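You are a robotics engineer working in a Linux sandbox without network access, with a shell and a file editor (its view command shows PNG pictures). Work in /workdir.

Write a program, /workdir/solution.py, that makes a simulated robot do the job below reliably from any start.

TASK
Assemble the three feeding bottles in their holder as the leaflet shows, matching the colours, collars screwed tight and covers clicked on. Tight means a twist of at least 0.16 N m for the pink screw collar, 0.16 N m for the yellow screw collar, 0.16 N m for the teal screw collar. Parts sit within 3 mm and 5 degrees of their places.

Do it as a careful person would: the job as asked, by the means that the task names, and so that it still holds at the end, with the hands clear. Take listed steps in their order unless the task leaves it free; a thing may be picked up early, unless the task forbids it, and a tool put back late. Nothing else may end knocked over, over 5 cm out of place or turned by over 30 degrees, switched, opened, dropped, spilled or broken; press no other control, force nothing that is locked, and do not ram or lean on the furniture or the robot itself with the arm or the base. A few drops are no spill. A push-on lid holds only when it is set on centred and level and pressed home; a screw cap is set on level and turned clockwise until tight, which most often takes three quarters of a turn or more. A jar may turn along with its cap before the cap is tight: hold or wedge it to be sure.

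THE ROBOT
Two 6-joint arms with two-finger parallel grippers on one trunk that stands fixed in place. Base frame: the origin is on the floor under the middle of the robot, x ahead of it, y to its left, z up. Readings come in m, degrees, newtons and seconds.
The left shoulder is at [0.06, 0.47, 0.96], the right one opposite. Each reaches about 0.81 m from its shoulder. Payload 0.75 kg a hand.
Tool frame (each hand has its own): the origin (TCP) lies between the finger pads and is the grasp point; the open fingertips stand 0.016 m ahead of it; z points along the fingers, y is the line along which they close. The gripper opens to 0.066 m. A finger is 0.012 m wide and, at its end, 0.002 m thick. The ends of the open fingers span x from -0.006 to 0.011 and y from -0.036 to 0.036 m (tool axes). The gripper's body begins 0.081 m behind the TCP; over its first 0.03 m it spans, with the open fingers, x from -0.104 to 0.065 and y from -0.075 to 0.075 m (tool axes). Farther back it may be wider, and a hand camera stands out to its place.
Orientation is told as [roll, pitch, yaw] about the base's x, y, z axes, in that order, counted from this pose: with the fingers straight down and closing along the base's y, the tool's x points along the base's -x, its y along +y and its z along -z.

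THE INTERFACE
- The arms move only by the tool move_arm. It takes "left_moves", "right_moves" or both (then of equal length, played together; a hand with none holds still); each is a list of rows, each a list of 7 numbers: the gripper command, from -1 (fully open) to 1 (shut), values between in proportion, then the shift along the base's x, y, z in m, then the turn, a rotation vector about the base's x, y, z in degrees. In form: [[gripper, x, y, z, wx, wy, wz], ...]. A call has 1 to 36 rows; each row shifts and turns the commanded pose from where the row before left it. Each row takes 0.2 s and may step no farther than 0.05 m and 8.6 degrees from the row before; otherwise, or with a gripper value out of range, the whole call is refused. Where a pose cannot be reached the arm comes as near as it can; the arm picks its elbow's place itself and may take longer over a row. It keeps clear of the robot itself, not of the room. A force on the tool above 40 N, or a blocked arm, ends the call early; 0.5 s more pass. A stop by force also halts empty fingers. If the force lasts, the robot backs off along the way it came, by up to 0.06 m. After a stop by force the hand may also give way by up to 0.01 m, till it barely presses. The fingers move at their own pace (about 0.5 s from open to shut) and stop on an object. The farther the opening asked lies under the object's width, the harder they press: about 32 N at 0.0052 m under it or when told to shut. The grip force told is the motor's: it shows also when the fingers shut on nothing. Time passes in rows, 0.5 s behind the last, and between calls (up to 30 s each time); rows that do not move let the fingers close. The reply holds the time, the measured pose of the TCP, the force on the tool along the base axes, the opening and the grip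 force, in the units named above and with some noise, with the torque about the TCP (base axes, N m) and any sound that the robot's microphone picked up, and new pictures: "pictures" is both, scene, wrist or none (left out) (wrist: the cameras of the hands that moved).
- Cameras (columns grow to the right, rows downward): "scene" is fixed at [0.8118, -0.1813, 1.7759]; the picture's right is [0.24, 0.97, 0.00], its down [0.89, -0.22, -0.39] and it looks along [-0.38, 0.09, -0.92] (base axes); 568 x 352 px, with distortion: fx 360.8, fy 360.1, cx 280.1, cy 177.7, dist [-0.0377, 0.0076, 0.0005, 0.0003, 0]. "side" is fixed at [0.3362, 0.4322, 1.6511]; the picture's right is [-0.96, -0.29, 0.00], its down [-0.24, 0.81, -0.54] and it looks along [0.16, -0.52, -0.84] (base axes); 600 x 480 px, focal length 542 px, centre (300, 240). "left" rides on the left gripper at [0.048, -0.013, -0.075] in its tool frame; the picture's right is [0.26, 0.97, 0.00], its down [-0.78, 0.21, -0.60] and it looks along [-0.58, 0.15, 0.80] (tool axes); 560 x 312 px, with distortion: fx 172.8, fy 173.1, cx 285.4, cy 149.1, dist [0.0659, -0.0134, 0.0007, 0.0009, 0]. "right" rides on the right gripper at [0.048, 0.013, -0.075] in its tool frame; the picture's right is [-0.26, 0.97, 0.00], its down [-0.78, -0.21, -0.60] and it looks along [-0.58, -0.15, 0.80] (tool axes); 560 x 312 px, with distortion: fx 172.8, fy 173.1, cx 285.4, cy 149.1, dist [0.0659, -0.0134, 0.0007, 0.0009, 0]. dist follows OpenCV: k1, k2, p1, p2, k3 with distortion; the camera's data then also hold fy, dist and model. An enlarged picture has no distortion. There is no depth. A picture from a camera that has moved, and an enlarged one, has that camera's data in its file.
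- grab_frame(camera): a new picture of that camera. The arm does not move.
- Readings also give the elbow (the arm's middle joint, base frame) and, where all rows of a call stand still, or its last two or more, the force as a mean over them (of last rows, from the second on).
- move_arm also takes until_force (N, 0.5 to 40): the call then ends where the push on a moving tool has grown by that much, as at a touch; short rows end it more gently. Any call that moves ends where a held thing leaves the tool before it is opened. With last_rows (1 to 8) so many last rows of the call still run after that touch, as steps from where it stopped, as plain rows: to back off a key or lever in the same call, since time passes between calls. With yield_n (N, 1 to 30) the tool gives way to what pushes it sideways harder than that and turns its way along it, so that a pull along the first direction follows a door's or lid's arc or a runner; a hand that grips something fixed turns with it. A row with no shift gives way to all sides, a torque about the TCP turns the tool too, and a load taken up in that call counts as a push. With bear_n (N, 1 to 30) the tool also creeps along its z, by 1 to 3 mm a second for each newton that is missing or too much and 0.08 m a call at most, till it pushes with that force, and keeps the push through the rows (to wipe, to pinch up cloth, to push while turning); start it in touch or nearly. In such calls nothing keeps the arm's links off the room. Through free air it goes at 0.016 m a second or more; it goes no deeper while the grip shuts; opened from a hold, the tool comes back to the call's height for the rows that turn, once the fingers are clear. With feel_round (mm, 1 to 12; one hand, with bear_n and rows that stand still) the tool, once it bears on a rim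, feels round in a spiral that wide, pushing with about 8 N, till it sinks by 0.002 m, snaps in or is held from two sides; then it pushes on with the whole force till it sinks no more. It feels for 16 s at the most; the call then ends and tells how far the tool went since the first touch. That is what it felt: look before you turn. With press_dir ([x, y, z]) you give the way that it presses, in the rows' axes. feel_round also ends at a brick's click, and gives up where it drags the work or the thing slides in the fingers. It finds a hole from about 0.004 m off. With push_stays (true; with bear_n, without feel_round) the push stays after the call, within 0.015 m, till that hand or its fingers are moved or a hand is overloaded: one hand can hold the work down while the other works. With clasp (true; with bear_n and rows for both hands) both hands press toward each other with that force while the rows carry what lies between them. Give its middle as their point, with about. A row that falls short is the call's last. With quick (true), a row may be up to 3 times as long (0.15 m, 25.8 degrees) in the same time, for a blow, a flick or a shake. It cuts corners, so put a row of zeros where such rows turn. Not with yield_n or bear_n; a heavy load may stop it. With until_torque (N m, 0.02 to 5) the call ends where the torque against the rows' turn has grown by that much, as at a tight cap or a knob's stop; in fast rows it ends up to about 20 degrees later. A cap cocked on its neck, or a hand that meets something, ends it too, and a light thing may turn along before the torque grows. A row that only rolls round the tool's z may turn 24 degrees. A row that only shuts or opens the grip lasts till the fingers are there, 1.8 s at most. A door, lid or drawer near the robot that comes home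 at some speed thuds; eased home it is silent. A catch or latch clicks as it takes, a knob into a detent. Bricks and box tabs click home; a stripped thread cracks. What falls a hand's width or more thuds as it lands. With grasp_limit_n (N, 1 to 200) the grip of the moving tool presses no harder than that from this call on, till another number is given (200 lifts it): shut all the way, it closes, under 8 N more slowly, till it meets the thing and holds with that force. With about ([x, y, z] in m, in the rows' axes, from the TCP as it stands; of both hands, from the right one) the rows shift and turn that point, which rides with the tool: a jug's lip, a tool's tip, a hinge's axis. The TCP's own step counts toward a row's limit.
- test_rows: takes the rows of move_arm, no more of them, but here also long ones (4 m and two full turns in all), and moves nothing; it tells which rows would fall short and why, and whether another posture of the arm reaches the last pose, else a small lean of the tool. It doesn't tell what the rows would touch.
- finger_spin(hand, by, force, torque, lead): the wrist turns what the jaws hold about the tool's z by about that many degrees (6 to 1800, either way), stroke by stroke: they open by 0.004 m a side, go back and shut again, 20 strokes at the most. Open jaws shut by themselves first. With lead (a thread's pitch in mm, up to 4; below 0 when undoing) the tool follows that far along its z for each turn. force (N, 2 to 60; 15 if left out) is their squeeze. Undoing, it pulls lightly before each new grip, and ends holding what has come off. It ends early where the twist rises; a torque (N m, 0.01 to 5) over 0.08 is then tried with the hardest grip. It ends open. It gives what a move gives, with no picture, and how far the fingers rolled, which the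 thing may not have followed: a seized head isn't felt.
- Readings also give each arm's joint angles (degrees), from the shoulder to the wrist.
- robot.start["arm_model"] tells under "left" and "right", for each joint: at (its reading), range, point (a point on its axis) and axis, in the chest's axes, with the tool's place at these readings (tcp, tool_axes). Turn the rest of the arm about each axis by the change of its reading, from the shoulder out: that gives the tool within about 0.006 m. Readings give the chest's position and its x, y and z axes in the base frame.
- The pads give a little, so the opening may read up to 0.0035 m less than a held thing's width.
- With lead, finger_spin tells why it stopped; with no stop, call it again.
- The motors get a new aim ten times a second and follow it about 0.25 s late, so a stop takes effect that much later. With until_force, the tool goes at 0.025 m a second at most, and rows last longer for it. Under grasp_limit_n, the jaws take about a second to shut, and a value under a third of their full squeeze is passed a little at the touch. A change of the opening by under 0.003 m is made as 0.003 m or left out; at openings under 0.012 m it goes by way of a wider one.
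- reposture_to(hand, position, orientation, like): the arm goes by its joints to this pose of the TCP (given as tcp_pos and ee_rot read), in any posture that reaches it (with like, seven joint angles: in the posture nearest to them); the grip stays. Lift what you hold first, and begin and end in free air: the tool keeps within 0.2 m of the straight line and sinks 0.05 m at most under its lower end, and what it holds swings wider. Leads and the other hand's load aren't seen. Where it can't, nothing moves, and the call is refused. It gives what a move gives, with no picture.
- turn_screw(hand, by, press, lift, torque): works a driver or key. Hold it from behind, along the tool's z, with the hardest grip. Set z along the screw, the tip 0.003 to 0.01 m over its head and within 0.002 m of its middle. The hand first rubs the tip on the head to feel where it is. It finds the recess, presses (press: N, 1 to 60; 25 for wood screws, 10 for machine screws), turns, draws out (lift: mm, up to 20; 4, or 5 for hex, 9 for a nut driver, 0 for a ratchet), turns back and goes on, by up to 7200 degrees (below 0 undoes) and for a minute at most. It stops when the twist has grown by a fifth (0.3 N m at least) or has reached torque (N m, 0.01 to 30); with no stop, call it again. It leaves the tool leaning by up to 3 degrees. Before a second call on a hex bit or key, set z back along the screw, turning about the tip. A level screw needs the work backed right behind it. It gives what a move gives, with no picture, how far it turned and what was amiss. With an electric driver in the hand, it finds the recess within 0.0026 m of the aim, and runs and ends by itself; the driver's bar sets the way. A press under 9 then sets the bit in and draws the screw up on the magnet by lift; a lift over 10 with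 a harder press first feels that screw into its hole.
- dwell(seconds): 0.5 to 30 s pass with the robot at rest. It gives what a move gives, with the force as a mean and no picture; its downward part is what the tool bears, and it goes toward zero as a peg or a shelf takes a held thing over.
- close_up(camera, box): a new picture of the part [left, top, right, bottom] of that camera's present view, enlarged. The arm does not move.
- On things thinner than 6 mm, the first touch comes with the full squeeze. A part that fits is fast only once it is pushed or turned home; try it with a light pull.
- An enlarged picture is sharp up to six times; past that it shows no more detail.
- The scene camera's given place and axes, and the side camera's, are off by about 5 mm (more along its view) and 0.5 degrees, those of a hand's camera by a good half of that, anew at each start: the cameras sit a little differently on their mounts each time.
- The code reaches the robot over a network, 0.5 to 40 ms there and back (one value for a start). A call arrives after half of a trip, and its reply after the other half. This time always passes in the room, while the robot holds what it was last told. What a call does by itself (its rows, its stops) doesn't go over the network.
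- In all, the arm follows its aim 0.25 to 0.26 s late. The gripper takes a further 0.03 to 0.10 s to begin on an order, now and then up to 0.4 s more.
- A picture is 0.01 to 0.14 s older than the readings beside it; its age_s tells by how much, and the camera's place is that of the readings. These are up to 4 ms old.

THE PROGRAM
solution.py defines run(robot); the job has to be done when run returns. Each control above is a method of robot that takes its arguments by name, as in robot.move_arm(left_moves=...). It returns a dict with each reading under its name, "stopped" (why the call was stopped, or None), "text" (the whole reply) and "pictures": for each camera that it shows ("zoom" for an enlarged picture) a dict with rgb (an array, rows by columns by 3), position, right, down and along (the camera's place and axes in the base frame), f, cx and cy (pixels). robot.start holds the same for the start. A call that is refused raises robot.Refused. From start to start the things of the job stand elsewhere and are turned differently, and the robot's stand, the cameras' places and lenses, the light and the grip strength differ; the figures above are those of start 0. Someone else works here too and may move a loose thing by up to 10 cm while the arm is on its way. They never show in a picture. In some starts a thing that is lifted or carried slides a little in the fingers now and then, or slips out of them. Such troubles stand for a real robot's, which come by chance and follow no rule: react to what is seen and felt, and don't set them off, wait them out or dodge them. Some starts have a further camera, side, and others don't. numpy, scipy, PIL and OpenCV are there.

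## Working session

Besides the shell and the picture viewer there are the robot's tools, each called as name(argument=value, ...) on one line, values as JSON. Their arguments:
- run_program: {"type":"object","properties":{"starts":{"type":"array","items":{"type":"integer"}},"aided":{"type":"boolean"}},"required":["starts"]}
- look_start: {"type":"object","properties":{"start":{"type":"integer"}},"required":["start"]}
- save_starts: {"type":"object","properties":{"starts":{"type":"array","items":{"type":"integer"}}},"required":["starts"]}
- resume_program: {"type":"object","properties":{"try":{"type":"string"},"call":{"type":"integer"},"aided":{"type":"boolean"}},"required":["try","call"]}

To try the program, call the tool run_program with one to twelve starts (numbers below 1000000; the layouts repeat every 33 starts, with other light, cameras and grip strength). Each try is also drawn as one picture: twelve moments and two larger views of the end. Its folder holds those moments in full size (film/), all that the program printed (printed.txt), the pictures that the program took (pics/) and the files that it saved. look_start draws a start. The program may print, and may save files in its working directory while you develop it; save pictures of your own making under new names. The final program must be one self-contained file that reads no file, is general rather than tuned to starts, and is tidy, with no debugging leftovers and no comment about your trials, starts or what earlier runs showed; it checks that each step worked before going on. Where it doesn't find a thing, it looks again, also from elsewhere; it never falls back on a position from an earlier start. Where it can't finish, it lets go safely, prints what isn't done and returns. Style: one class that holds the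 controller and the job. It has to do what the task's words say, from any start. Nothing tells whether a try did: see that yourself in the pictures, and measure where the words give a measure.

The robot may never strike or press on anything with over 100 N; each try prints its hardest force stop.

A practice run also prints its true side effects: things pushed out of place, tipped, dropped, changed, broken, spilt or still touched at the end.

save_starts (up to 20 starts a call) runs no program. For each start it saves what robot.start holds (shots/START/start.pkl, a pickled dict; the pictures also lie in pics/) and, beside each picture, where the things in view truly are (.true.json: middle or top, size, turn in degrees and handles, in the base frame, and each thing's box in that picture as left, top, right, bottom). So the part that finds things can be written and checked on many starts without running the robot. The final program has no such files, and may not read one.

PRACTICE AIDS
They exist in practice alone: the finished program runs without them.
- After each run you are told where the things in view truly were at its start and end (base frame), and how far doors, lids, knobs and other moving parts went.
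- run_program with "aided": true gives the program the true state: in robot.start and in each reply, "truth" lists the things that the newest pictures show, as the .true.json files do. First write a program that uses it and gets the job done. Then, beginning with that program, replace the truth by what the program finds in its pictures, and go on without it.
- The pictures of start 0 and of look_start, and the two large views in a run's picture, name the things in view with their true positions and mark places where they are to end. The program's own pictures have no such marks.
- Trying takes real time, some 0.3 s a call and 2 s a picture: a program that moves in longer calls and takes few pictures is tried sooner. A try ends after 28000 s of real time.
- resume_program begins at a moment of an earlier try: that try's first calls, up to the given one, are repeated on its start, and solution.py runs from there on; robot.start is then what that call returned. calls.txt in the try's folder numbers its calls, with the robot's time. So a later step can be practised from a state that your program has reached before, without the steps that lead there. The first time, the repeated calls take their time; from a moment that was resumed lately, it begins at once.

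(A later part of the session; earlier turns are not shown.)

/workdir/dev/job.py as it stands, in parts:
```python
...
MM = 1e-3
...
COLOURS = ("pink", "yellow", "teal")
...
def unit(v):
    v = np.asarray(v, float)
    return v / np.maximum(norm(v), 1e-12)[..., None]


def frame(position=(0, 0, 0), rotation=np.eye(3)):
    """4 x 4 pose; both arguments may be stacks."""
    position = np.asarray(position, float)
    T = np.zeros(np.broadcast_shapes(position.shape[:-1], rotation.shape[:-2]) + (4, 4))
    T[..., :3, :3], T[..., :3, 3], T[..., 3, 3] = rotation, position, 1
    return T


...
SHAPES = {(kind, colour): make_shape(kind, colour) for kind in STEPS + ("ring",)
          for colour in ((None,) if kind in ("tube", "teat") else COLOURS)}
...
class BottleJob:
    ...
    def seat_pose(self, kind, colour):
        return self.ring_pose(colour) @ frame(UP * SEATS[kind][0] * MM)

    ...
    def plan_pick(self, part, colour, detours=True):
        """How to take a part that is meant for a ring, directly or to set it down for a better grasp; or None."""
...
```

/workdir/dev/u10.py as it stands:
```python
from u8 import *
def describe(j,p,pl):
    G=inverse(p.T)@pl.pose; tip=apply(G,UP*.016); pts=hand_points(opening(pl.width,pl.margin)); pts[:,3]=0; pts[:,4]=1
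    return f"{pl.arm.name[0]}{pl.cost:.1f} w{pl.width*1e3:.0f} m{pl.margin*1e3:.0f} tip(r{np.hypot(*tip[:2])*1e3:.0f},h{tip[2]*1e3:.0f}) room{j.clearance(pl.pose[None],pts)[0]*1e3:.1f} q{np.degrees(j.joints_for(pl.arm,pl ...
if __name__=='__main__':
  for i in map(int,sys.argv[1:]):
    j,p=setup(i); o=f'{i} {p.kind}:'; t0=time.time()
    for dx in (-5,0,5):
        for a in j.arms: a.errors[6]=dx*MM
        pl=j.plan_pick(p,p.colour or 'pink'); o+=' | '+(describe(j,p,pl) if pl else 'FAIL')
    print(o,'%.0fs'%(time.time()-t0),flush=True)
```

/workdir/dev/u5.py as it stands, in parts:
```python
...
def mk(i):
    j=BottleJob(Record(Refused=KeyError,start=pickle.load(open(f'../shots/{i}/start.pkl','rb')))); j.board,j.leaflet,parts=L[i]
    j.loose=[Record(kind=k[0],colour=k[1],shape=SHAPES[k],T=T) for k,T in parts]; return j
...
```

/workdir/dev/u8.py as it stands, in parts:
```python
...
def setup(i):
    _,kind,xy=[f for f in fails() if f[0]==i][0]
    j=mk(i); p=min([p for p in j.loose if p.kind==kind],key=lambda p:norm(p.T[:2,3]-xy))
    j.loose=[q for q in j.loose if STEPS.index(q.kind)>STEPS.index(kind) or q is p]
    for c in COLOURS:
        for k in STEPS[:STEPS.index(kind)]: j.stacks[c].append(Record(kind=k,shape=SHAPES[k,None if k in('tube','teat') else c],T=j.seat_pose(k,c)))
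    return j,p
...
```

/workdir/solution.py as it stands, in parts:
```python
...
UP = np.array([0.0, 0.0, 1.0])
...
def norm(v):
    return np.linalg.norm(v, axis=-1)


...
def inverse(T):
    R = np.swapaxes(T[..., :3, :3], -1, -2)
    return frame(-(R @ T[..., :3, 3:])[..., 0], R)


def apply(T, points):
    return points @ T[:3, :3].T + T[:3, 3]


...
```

View /workdir/runs/024_start103/v/0053_locate_tube.jpg

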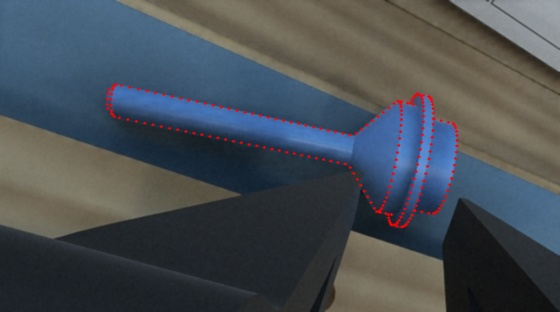

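View /workdir/shots/4/pics/000_scene.png

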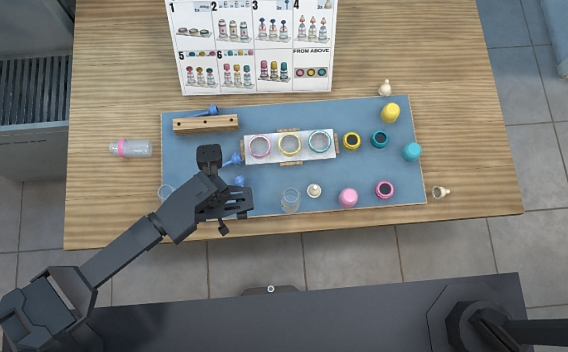

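```bash
cd /workdir/dev; cat u6.py; cat ../runs/024_start103/solution.py; python - <<'EOF'
from u8 import *
j,p=setup(4)
print('board',j.board[:3,3],'leaflet',j.leaflet if j.leaflet is None else j.leaflet[:3,3])
L=inverse(j.board)@p.T
print('tip',L[:3,3]*1e3,'head',apply(L,UP*.087)*1e3,'axis',L[:3,2])
for a in j.arms: print(a.shoulder, norm((p.T[:3,3]-a.shoulder)[:2]), norm((apply(p.T,UP*.08)-a.shoulder)[:2]))
jj=mk(4)
for q in jj.loose: print(q.kind,q.colour,(apply(inverse(jj.board),apply(q.T,q.shape.middle))*1e3).round(),np.degrees(np.arccos(q.T[2,2])).round())
EOF
```

```text
from u5 import *
import re
def fails():
    out=[]
    for f in ('v/u5a.txt','v/u5b.txt'):
        for l in open(f):
            if l[0]!=' ': i=int(l.split()[0])
            for m in re.finditer(r'FAIL\[([^\]]*)\]',l): out.append((i,l.split(':')[0].strip(),np.array(m.group(1).split(),float)/100))
    return sorted(out,key=lambda x:x[0])
if __name__=='__main__':
  for i,kind,xy in fails():
    j=mk(i); p=min([p for p in j.loose if p.kind==kind],key=lambda p:norm(p.T[:2,3]-xy))
    j.loose=[q for q in j.loose if STEPS.index(q.kind)>=STEPS.index(kind)]
    a=apply(inverse(j.board)@p.T,p.shape.anchor); ax=p.T[:3,2]; holds=grasps(kind)[0]
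    o=f'{i} {kind} anchor(board) {a*1e3} world {apply(p.T,p.shape.anchor)[:2]*1e3} head {np.degrees(np.arctan2(ax[1],ax[0])):.0f} tilt {np.degrees(np.arccos(ax[2])):.0f}'
    for arm in j.arms:
        o+=f' | {arm.name[0]} '+' '.join('%.1f'%j.pick_costs(arm,p,p.T,np.ones(len(holds),bool),c)[0].min() for c in (False,True))
    near=[(q.kind,int(1e3*shape_distance(q.shape,apply(inverse(q.T)@p.T,p.shape.skin)).min())) for q in j.loose if q is not p]
    print(o,[n for n in near if n[1]<40], 'leaf x %.0f'%(apply(inverse(j.leaflet),apply(p.T,p.shape.anchor))[0]*1e3))
import sys
sys.path.insert(0,'/workdir/dev')
from devjob import *
def hard(j):
    j.prepare()
    for n in range(7):
        try:
            j.free_hands(); j.survey()
            reach=lambda p:min(norm((apply(p.T,p.shape.anchor)-a.shoulder)[:2]) for a in j.arms)
            p=max([p for p in j.loose if p.kind in('tube','cover')],key=reach); j.note('hardest',p.kind,reach(p),apply(inverse(j.board)@p.T,p.shape.anchor)*1e3)
            plan=j.plan_pick(p,'pink')
            if plan is None:
                j.note('no plan'); j.advance('bottle'); continue
            if plan.direct: return
            plan=j.pick(p,'pink',plan); j.set_aside(plan.arm,'pink'); j.note('mark','aside'); return
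        except j.MISHAPS as m: j.note('mishap',m)
def run(robot): main(robot,hard,cap=420)
board [ 0.5 -0.1  0.8] leaflet [ 0.7 -0.   0.7]
tip [132.5 273.6   3.7] head [141.5 188.6  20.3] axis [ 0.1 -1.   0.2]
[0.1 0.5 1. ] 0.6738121793970393 0.7181127927173533
[ 0.1 -0.5  1. ] 0.8886642170858288 0.8393802843433826
bottle pink [ 54. 426.  13.] 90.0
tube None [-93. 129.  12.] 79.0
teat None [ 180. -284.   15.] 23.0
bottle yellow [-133.   12.   53.] 0.0
tube None [137. 231.  12.] 79.0
teat None [-102.  -54.   21.] 0.0
bottle teal [-101.  313.   53.] 0.0
tube None [-12. 174.  12.] 79.0
teat None [-132. -396.   -1.] 111.0
collar pink [-117. -237.   11.] 0.0
cover pink [-132. -139.   24.] 0.0
collar yellow [  25. -168.   11.] 0.0
cover yellow [  96. -283.   24.] 0.0
collar teal [  25. -245.   11.] 0.0
cover teal [ -21. -323.   24.] 0.0
```

```bash
cd /workdir/dev; grep -n "hardest\|plan\|MISHAP\|gripped" ../runs/024_start136/log.txt | cut -c1-120 | head -14; cat > y2.py <<'EOF'
from u10 import *
j,p=setup(4); T0=p.T.copy(); way=-unit(T0[:3,2]*[1,1,0])
for d in (0,30,50,70,90,110):
    p.T=frame(way*d*MM)@T0; o='%d tip %s'%(d,(apply(inverse(j.board),p.T[:3,3])*1e3).round()); t0=time.time()
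    for dx in (-6,4):
        for a in j.arms: a.errors[6]=dx*MM
        pl=j.plan_pick(p,'pink'); o+=' | '+(describe(j,p,pl) if pl else 'FAIL')
    print(o,'%.0fs'%(time.time()-t0),flush=True)
EOF
python y2.py
```

```text
20:  54    75  hardest tube 0.723 [141.7 199.9  18.7]
21:  54    75  plan left 26.010 False 9.000 98.000
24:  63   112  gripped 9.000 17.300 [2.  0.7 2.1]
25:  65   114  MISHAP stopped in row 3 (left hand): the held thing left the tool; the commanded pose is now the measured
28:  88   128  hardest tube 0.720 [140.  203.9  18.4]
29:  88   128  plan left 27.770 False 9.000 98.000
32:  94   156  gripped 2.100 19.700 [ 4.1 -1.8  4.5]
33:  94   156  MISHAP the fingers do not meet a tube @ pick:1759
36: 116   168  hardest tube 0.722 [141.3 201.   18.6]
37: 116   168  plan left 24.662 False 9.000 94.000
40: 125   197  gripped 9.000 12.100 [2.4 0.9 1.9]
41: 127   200  MISHAP a tube is not in the fingers @ pick:1765 inspect:1647
44: 149   212  hardest tube 0.726 [143.2 196.3  18.5]
45: 149   212  plan left 24.138 False 9.000 90.000
0 tip [133. 274.   4.] | l27.7 w9 m4 tip(r14,h74) room-0.9 q[67 36 41] | l26.1 w9 m4 tip(r14,h74) room-0.9 q[64 43 38] 4s
30 tip [129. 303.   4.] | l24.0 w9 m4 tip(r14,h74) room-1.3 q[64 41 44] | l22.9 w9 m4 tip(r14,h75) room-1.0 q[63 42 46] 4s
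50 tip [127. 323.   4.] | l24.0 w9 m4 tip(r14,h74) room-1.8 q[63 41 47] | l23.1 w9 m4 tip(r14,h74) room-1.8 q[60 47 44] 5s
70 tip [125. 343.   4.] | l17.8 w8 m4 tip(r2,h37) room-0.6 q[64 55 50] | l17.0 w8 m4 tip(r2,h37) room0.0 q[66 49 57] 7s
90 tip [123. 363.   4.] | l9.2 w8 m8 tip(r2,h36) room2.8 q[60 50 49] | l9.0 w8 m8 tip(r2,h37) room3.7 q[62 48 56] 2s
110 tip [121. 383.   4.] | l7.0 w8 m8 tip(r5,h53) room3.1 q[60 51 49] | l6.8 w8 m8 tip(r5,h53) room3.1 q[57 56 46] 2s
```

```bash
cd /workdir/dev; cat u5.py | head -30; cat > y3.py <<'EOF'
from u10 import *
for i in range(int(sys.argv[1]),33,2):
    j=mk(i); j.loose=[q for q in j.loose if q.kind!='bottle']
    for c in COLOURS: j.stacks[c].append(Record(kind='bottle',shape=SHAPES['bottle',c],T=j.seat_pose('bottle',c)))
    for p in [q for q in j.loose if q.kind=='tube']:
        pl=j.plan_pick(p,'pink')
        if pl and pl.cost<9: continue
        T0=p.T.copy(); way=-unit(T0[:3,2]*[1,1,0]); L=inverse(j.board)@T0
        o='%d tip %s head %s %s'%(i,(L[:3,3]*1e3).round(),(apply(L,UP*.087)*1e3).round(),describe(j,p,pl) if pl else 'FAIL')
        for d in (35,70,105) if not pl or pl.cost>14 else ():
            p.T=frame(way*d*MM)@T0; pl2=j.plan_pick(p,'pink'); o+=' | %d: %s'%(d,'%.1f'%pl2.cost if pl2 else 'FAIL')
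        p.T=T0; print(o,flush=True)
EOF
(python y3.py 0 > v/y3a.txt &  python y3.py 1 > v/y3b.txt; wait); cat v/y3a.txt v/y3b.txt
```

```text
from job import *
import pickle,time,sys
np.set_printoptions(precision=1,suppress=True,linewidth=200)
L=pickle.load(open('v/layouts.pkl','rb'))
def mk(i):
    j=BottleJob(Record(Refused=KeyError,start=pickle.load(open(f'../shots/{i}/start.pkl','rb')))); j.board,j.leaflet,parts=L[i]
    j.loose=[Record(kind=k[0],colour=k[1],shape=SHAPES[k],T=T) for k,T in parts]; return j
if __name__=='__main__':
  for i in map(int,sys.argv[1:]):
    j=mk(i); t0=time.time(); o=f'{i} B{j.board[0,3]:.3f},{j.board[1,3]:.3f}:'
    for kind in STEPS:
        o+=f'\n  {kind}:'
        for c in (COLOURS[::-1] if kind in('bottle','tube') else COLOURS):
            P=[p for p in j.loose if p.kind==kind and p.colour in(None,c)]; p=P[0]; T0=p.T; o+=f' | t{np.degrees(np.arccos(p.T[2,2])):.0f}'
            for n in range(3):
                pl=j.plan_pick(p,c)
                if pl is None: o+=f' FAIL{p.T[:2,3]*100}'; break
                o+=f" {pl.arm.name[0]}{np.degrees(angle_between(pl.pose[:3,2],-p.T[:3,2])):.0f}/{pl.cost:.1f}"
                if pl.direct: break
                p.T=pl.rest; o+='>'+('U' if p.T[2,2]>.9 else 'L')
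            j.loose=[x for x in j.loose if x is not p]; p.T=j.seat_pose(kind,c); j.stacks[c].append(p)
    print(o,' (%.0f s)'%(time.time()-t0),flush=True)
4 tip [133. 274.   4.] head [141. 189.  20.] l26.3 w9 m4 tip(r14,h74) room-0.9 q[65 40 39] | 35: 23.2 | 70: 17.2 | 105: 6.9
6 tip [107. 346.   4.] head [149. 272.  20.] l9.2 w23 m8 tip(r7,h76) room3.0 q[55 55 70]
18 tip [109. 312.   3.] head [185. 356.   7.] l18.6 w36 m4 tip(r4,h79) room0.2 q[68 40 32] | 35: 19.2 | 70: 12.0 | 105: 9.3
20 tip [113. 112.   4.] head [155. 186.  20.] l10.8 w23 m8 tip(r7,h76) room4.2 q[61 42 61]
17 tip [144. 174.   4.] head [144. 260.  20.] l9.2 w23 m8 tip(r7,h76) room7.6 q[51 62 54]
27 tip [186. 313.  -9.] head [138. 247.  21.] l10.3 w8 m8 tip(r2,h55) room2.5 q[65 40 71]
```

```bash
cd /workdir/dev; ls; wc -l src/*
```

```text
__pycache__
ba.py
ba2.py
build.py
cal1.pkl
cl.sh
colours.py
devjob.py
downs.py
e1.py
e2.py
e3.py
e4.py
e5.py
e6.py
final.py
fitcol.py
hk.py
job.py
kin.py
lg.sh
models.py
mon.sh
montage.py
mv.py
plotlay.py
r1.py
rect.py
rp.py
rp2.py
s1.py
s2.py
s3.py
s4.py
s5.py
solution_025.py
solution_028.py
src
src_0031
src_0320
src_0345
src_0510
src_0640
src_1150
stub.sh
sub.py
t1.py
t10.py
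t2.py
t3.py
t4.py
t5.py
t6.py
t7.py
t8.py
t9.py
truth.py
u1.py
u10.py
u2.py
u3.py
u4.py
u5.py
u6.py
u7.py
u8.py
u9.py
v
vis.py
w1.py
w2.py
w3.py
w4.py
w5.py
w6.py
x1.py
x10.py
x2.py
x3.py
x4.py
x5.py
x6.py
x7.py
x8.py
x9.py
y1.py
y2.py
y3.py
   126 src/10_geometry.py
    60 src/20_colours.py
   122 src/30_shapes.py
   567 src/40_vision.py
   137 src/50_hand.py
   407 src/60_job.py
   216 src/70_plan.py
   496 src/80_act.py
  2131 total
```

```bash
cd /workdir/dev; cat src/70_plan.py
```

```text
    # ---- choosing grasps

    def rate(self, arm, T, holds, margin, bodies=None, lifts=(0,), turns=TURNS, brush=0.0):
        """Cost of each grasp (columns) at each turn about the axis (rows) of a part at pose T, and the tool poses.

        The fingers are open by a margin, and the tool must also reach the poses lifts higher.
        Without bodies, only the ground is kept clear of.
        """
        poses = (T @ turns)[:, None] @ holds.pose
        cost = np.where((poses[..., 2, 2] < 0.05) & (np.abs(poses[..., 2, 1]) < 0.72), 0.0, np.inf)
        if abs(T[2, 2]) < 0.8:
            cost += (poses[..., 2, 1] / 0.3) ** 2
        for failed in self.failed_grasps:
            alike = (poses[..., :3, :3] * failed[:3, :3]).sum((-1, -2)) > 1 + 2 * np.cos(18 * DEG)
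            cost += 1.5 * (alike & (norm(poses[..., :3, 3] - failed[:3, 3]) < 0.012))
        for lift in lifts:
            usable = np.isfinite(cost)
            cost[usable] += strain(self.joints_for(arm, frame(UP * lift) @ poses[usable])) / len(lifts)
        ground = ground_height(apply(inverse(self.board), T[:3, 3]), (BOARD,) if bodies is None else ())
        for width in np.unique(holds.width):
            points = hand_points(opening(width, margin), brush)
            usable = np.isfinite(cost) & (holds.width == width)
            lowest = (poses[usable][:, 2] @ np.c_[points[:, :3], np.ones(len(points))].T).min(1)
            cost[usable] += np.where(lowest > self.board[2, 3] + ground, 0, np.inf)
            usable &= np.isfinite(cost)
            if bodies is not None and usable.any():
                room = np.concatenate([np.minimum(self.clearance(chunk, points, bodies, 0.012),
                                                  self.clearance(backed_off(chunk, 0.025), points, bodies, 0.012))
                                       for chunk in np.array_split(poses[usable], usable.sum() // 150 + 1)])
                cost[usable] += np.where(room > 0, 2 * (1 - room / 0.012) ** 2, np.inf)
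        return cost, poses

    def seat_pose(self, kind, colour):
        return self.ring_pose(colour) @ frame(UP * SEATS[kind][0] * MM)

    def rate_seat(self, arm, kind, colour, holds):
        _, clear, _, lowered, _, drop = np.array(SEATS[kind]) * MM
        lowest = min(lowered + 2 * MM, drop)
        return self.rate(arm, frame(UP * lowest) @ self.seat_pose(kind, colour), holds, LEAVING_MARGIN, self.bodies(),
                         (0, clear - lowest))[0]

    def plan_seat(self, arm, colour):
        """The poses, from its place, by which the held part gets there; None if its grasp does not allow that."""
        part, options = arm.held, []
        ahead = unit(np.cross(part.grasp[:3, 1], UP))
        for side in (ahead, -ahead, None) if part.kind in HOOKS else (None,):
            way = way_down(part.kind, side)
            ends = np.array([frame(rotation=way[0, :3, :3]) @ part.grasp, part.grasp])
            cost = self.rate_seat(arm, part.kind, colour, grasp_table(ends, part.width)).max(1)
            extra = 4 if side is None else ((np.arccos(-ends[0, 2, 2]) - 35 * DEG) / (45 * DEG)) ** 2
            if cost.min() < 7:
                options.append((cost.min() + extra, self.TURNS[np.argmin(cost)] @ way))
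        return min(options, key=lambda option: option[0])[1] if options else None

    def seat_costs(self, arm, kind, colour):
        """For each grasp, the cost of setting the part into its place with it."""
        holds = grasps(kind)
        cost = np.full(len(holds), np.inf)
        usable = holds.suits & (holds.slant > 17 * DEG) & (holds.slant < 82 * DEG)
        cost[usable] = self.rate_seat(arm, kind, colour, holds[usable]).min(0)
        return cost + ((holds.slant - 35 * DEG) / (45 * DEG)) ** 2

    def pick_costs(self, arm, part, T, usable, careful=True, margin=OPEN_MARGIN, brush=0.0):
        """For each of the usable grasps, the cost of taking the part from pose T with it, and the tool's pose."""
        holds = grasps(part.kind)
        cost, poses = np.full(len(holds), np.inf), np.zeros_like(holds.pose)
        if usable.any():
            bodies = self.bodies([part]) + [(part.shape, T)] if careful else None
            costs, options = self.rate(arm, T, holds[usable], margin, bodies, (0, 0.03), brush=brush)
            cost[usable], poses[usable] = costs.min(0), options[costs.argmin(0), np.arange(usable.sum())]
        return cost, poses

    def free_spots(self, part):
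        """Places on the mat, in front of the holder or beside it, with room round them."""
        spots = np.moveaxis(np.mgrid[-0.125:0.06:0.02, -0.3:0.31:0.02, 0:1], 0, -1).reshape(-1, 3)
        room = np.minimum(box_distance(spots, *JIG) + 0.01, box_distance(spots, *RACK))
        preference = np.abs(spots[:, 1]) * 0.1 + np.maximum(spots[:, 0], 0) * 0.2
        spots = apply(self.board, spots)
        for shape, T in self.bodies([part]):
            room = np.minimum(room, norm((spots[:, None] - apply(T, shape.skin[::5]))[..., :2]).min(1))
        chosen = []
        for index in np.argsort(preference - np.minimum(room, 0.075)):
            if room[index] > part.shape.radius + 0.012 and all(norm(spots[index] - spot) > 0.055 for spot in chosen):
                chosen.append(spots[index])
        return chosen[:8]

    def has_room(self, part, T):
        """Whether a part at pose T lies on the board, clear of everything."""
        skin = apply(T, part.shape.skin[::3])
        local = apply(inverse(self.board), skin)
        rooms = [shape_distance(shape, apply(inverse(pose), skin)).min() for shape, pose in self.neighbours(T, [part])]
        rooms += [box_distance(local, *box).min() for box in (JIG, RACK)]
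        return min(rooms) > 0.008 and (np.abs(local[:, :2]) < BOARD[1][:2]).all()

    def stances(self, part, lying):
        """Ways to set a part down on the mat: its pose at rest, its pose as it is let go, and a cost."""
        kind, shape, result = part.kind, part.shape, []
        lie = next(tilt for tilt, _, _ in RESTS[kind] if tilt > 60)
        for spot in self.free_spots(part):
            if lying:
                for heading in np.arange(0, 360, 20) * DEG:
                    T = resting_pose(shape, spot, heading, [lie], self.board)
                    T = frame((spot - apply(T, shape.middle)) * [1, 1, 0]) @ T
                    result.append((T, T, 1.0))
            elif kind != "tube":
                T = frame(spot)
                result.append((T, T, 0.0))
                for lean in {"teat": (15, 30), "collar": (15, 30), "cover": (12,)}.get(kind, ()):
                    result += [(T, resting_pose(shape, spot, heading, [lean], self.board), lean / 12)
                               for heading in np.arange(0, 360, 45) * DEG]
        return [stance for stance in result if self.has_room(part, stance[1])]

    def best_stance(self, part, offers, finishes):
        """The best way to set the part down so that some arm can then take it to its place, or None.

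        offers: (arm, grasps, their costs so far); finishes: (arm, cost of seating with each grasp).
        """
        def onward(T, careful):
            key = (T.tobytes(), careful)
            if key not in known:
                known[key] = min((self.pick_costs(arm, part, T, np.isfinite(cost), careful)[0] + cost).min()
                                 for arm, cost in finishes)
            return known[key]

        def judge(stance, offer, careful):
            (rest, release, cost), (arm, holds, before) = stance, offer
            costs, poses = self.rate(arm, release, holds, LEAVING_MARGIN, self.bodies([part]) if careful else None,
                                     (0, 0.03))
            row, index = np.unravel_index(np.argmin(costs + before), costs.shape)
            cost += costs[row, index] + before[index]
            if np.isfinite(cost):
                cost += min(onward(rest, careful), 30)
            return Record(cost=cost, arm=arm, index=index, pose=poses[row, index], rest=rest)

        known, best = {}, Record(cost=np.inf)
        for lying in (False, True):
            rough = [(judge(stance, offer, False).cost, stance, offer)
                     for stance in self.stances(part, lying) for offer in offers]
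            for rank, (cost, stance, offer) in enumerate(sorted(rough, key=lambda option: option[0])[:40]):
                if cost + rank / 8 < best.cost:
                    best = min(best, judge(stance, offer, True), key=lambda option: option.cost)
            if best.cost < 8:
                break
        return best if np.isfinite(best.cost) else None

    def any_stance(self, arm):
        """A way to lower the load onto the mat tilted just as it is held, for when it has no proper rest; or None."""
        part, T = arm.held, self.held_pose(arm)
        skin, spots = apply(T, part.shape.skin), np.reshape(self.free_spots(part), (-1, 3))
        under = frame([*-skin.mean(0)[:2], -skin[:, 2].min()])
        for height in np.arange(0, 0.05, 0.01) if len(spots) else ():
            moves = (frame(spots + UP * height)[:, None] @ self.TURNS @ under).reshape(-1, 4, 4)
            poses = moves @ self.tool(arm)
            cost = sum(strain(self.joints_for(arm, frame(UP * lift) @ poses)) for lift in (0, 0.06))
            cost[self.clearance(poses, hand_points(opening(part.width, LEAVING_MARGIN))) < 0] = np.inf
            if np.isfinite(cost.min()):
                return Record(cost=cost.min(), pose=poses[cost.argmin()], rest=moves[cost.argmin()] @ T)
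        return None

    def plan_pick(self, part, colour, detours=True):
        """How to take a part that is meant for a ring, directly or to set it down for a better grasp; or None."""
        holds = grasps(part.kind)
        finishes = [(arm, self.seat_costs(arm, part.kind, colour)) for arm in self.arms]
        best = Record(cost=np.inf)
        for extra, margin in ((0, OPEN_MARGIN), (2, TIGHT_MARGIN)):
            for arm, finish in finishes if best.cost > extra else ():
                cost, poses = self.pick_costs(arm, part, part.T, np.isfinite(finish), margin=margin)
                cost += finish + extra
                index = np.argmin(cost)
                if cost[index] < best.cost:
                    best = Record(arm=arm, pose=poses[index], width=holds.width[index], margin=margin,
                                  cost=cost[index], direct=True)
        for extra, margin, brush in ((3, OPEN_MARGIN, 0), (5, TIGHT_MARGIN, 0), (9, TIGHT_MARGIN, BRUSH))[:3 * detours]:
            offers, poses = [], {}
            for arm in self.arms if best.cost > 2.5 * extra - 3 else ():
                cost, options = self.pick_costs(arm, part, part.T, (holds.risk < LAST_RESORT) | (brush > 0), True,
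                                                margin, brush)
                cost += holds.risk
                usable = np.argsort(cost)[:40]
                usable = usable[cost[usable] < cost.min() + 4]
                if len(usable):
                    offers.append((arm, holds[usable], cost[usable]))
                    poses[arm.name] = options[usable], holds.width[usable]
            stance = self.best_stance(part, offers, finishes) if offers else None
            if stance and stance.cost + extra < best.cost:
                pose, width = (column[stance.index] for column in poses[stance.arm.name])
                best = Record(arm=stance.arm, pose=pose, width=width, margin=margin, cost=stance.cost + extra,
                              direct=False, rest=stance.rest)
        return best if np.isfinite(best.cost) else None

    def plan_strokes(self, colour, lean):
        """How to turn a collar: arm, grasp, the way to tip the bottle, and the turns at which a stroke starts and ends."""
        holds = grasps("collar")
        holds = holds[holds.suits & (holds.slant > 12 * DEG) & (holds.slant < 72 * DEG)]
        holds.pose = frame(-UP * 0.002) @ holds.pose
        foot, level = self.ring_pose(colour), frame(UP * SEATS["collar"][0] * MM)
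        angles = np.arange(165, -166, -5) * DEG
        plans = []
        for arm in self.arms:
            upright = self.rate(arm, foot @ level, holds, STROKE_MARGIN, self.bodies(), (0, THREAD_DEPTH),
                                turn(2, angles))[0]
            sideways = unit(np.cross(UP, foot[:3, 3] - arm.shoulder))
            for way in (sideways, -sideways) if lean else (sideways,):
                cost = np.maximum(upright, self.rate(arm, tipped(foot, way, lean) @ level, holds, 0,
                                                     self.bodies(self.stacks[colour]), (0,), turn(2, angles))[0])
                for steps in range(4, 10 if lean else 25):
                    worst = (np.lib.stride_tricks.sliding_window_view(cost, steps + 1, 0).max(-1) + holds.slant
                             + (12 if lean else 30) / steps)
                    first, index = np.unravel_index(worst.argmin(), worst.shape)
                    plans.append(Record(arm=arm, hold=holds.pose[index], way=way, lean=lean, cost=worst.min(),
                                        first=angles[first], last=angles[first + steps]))
        best = min(plans, key=lambda plan: plan.cost)
        if not np.isfinite(best.cost):
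            raise RuntimeError(f"there is no way to turn the {colour} collar")
        return best
```

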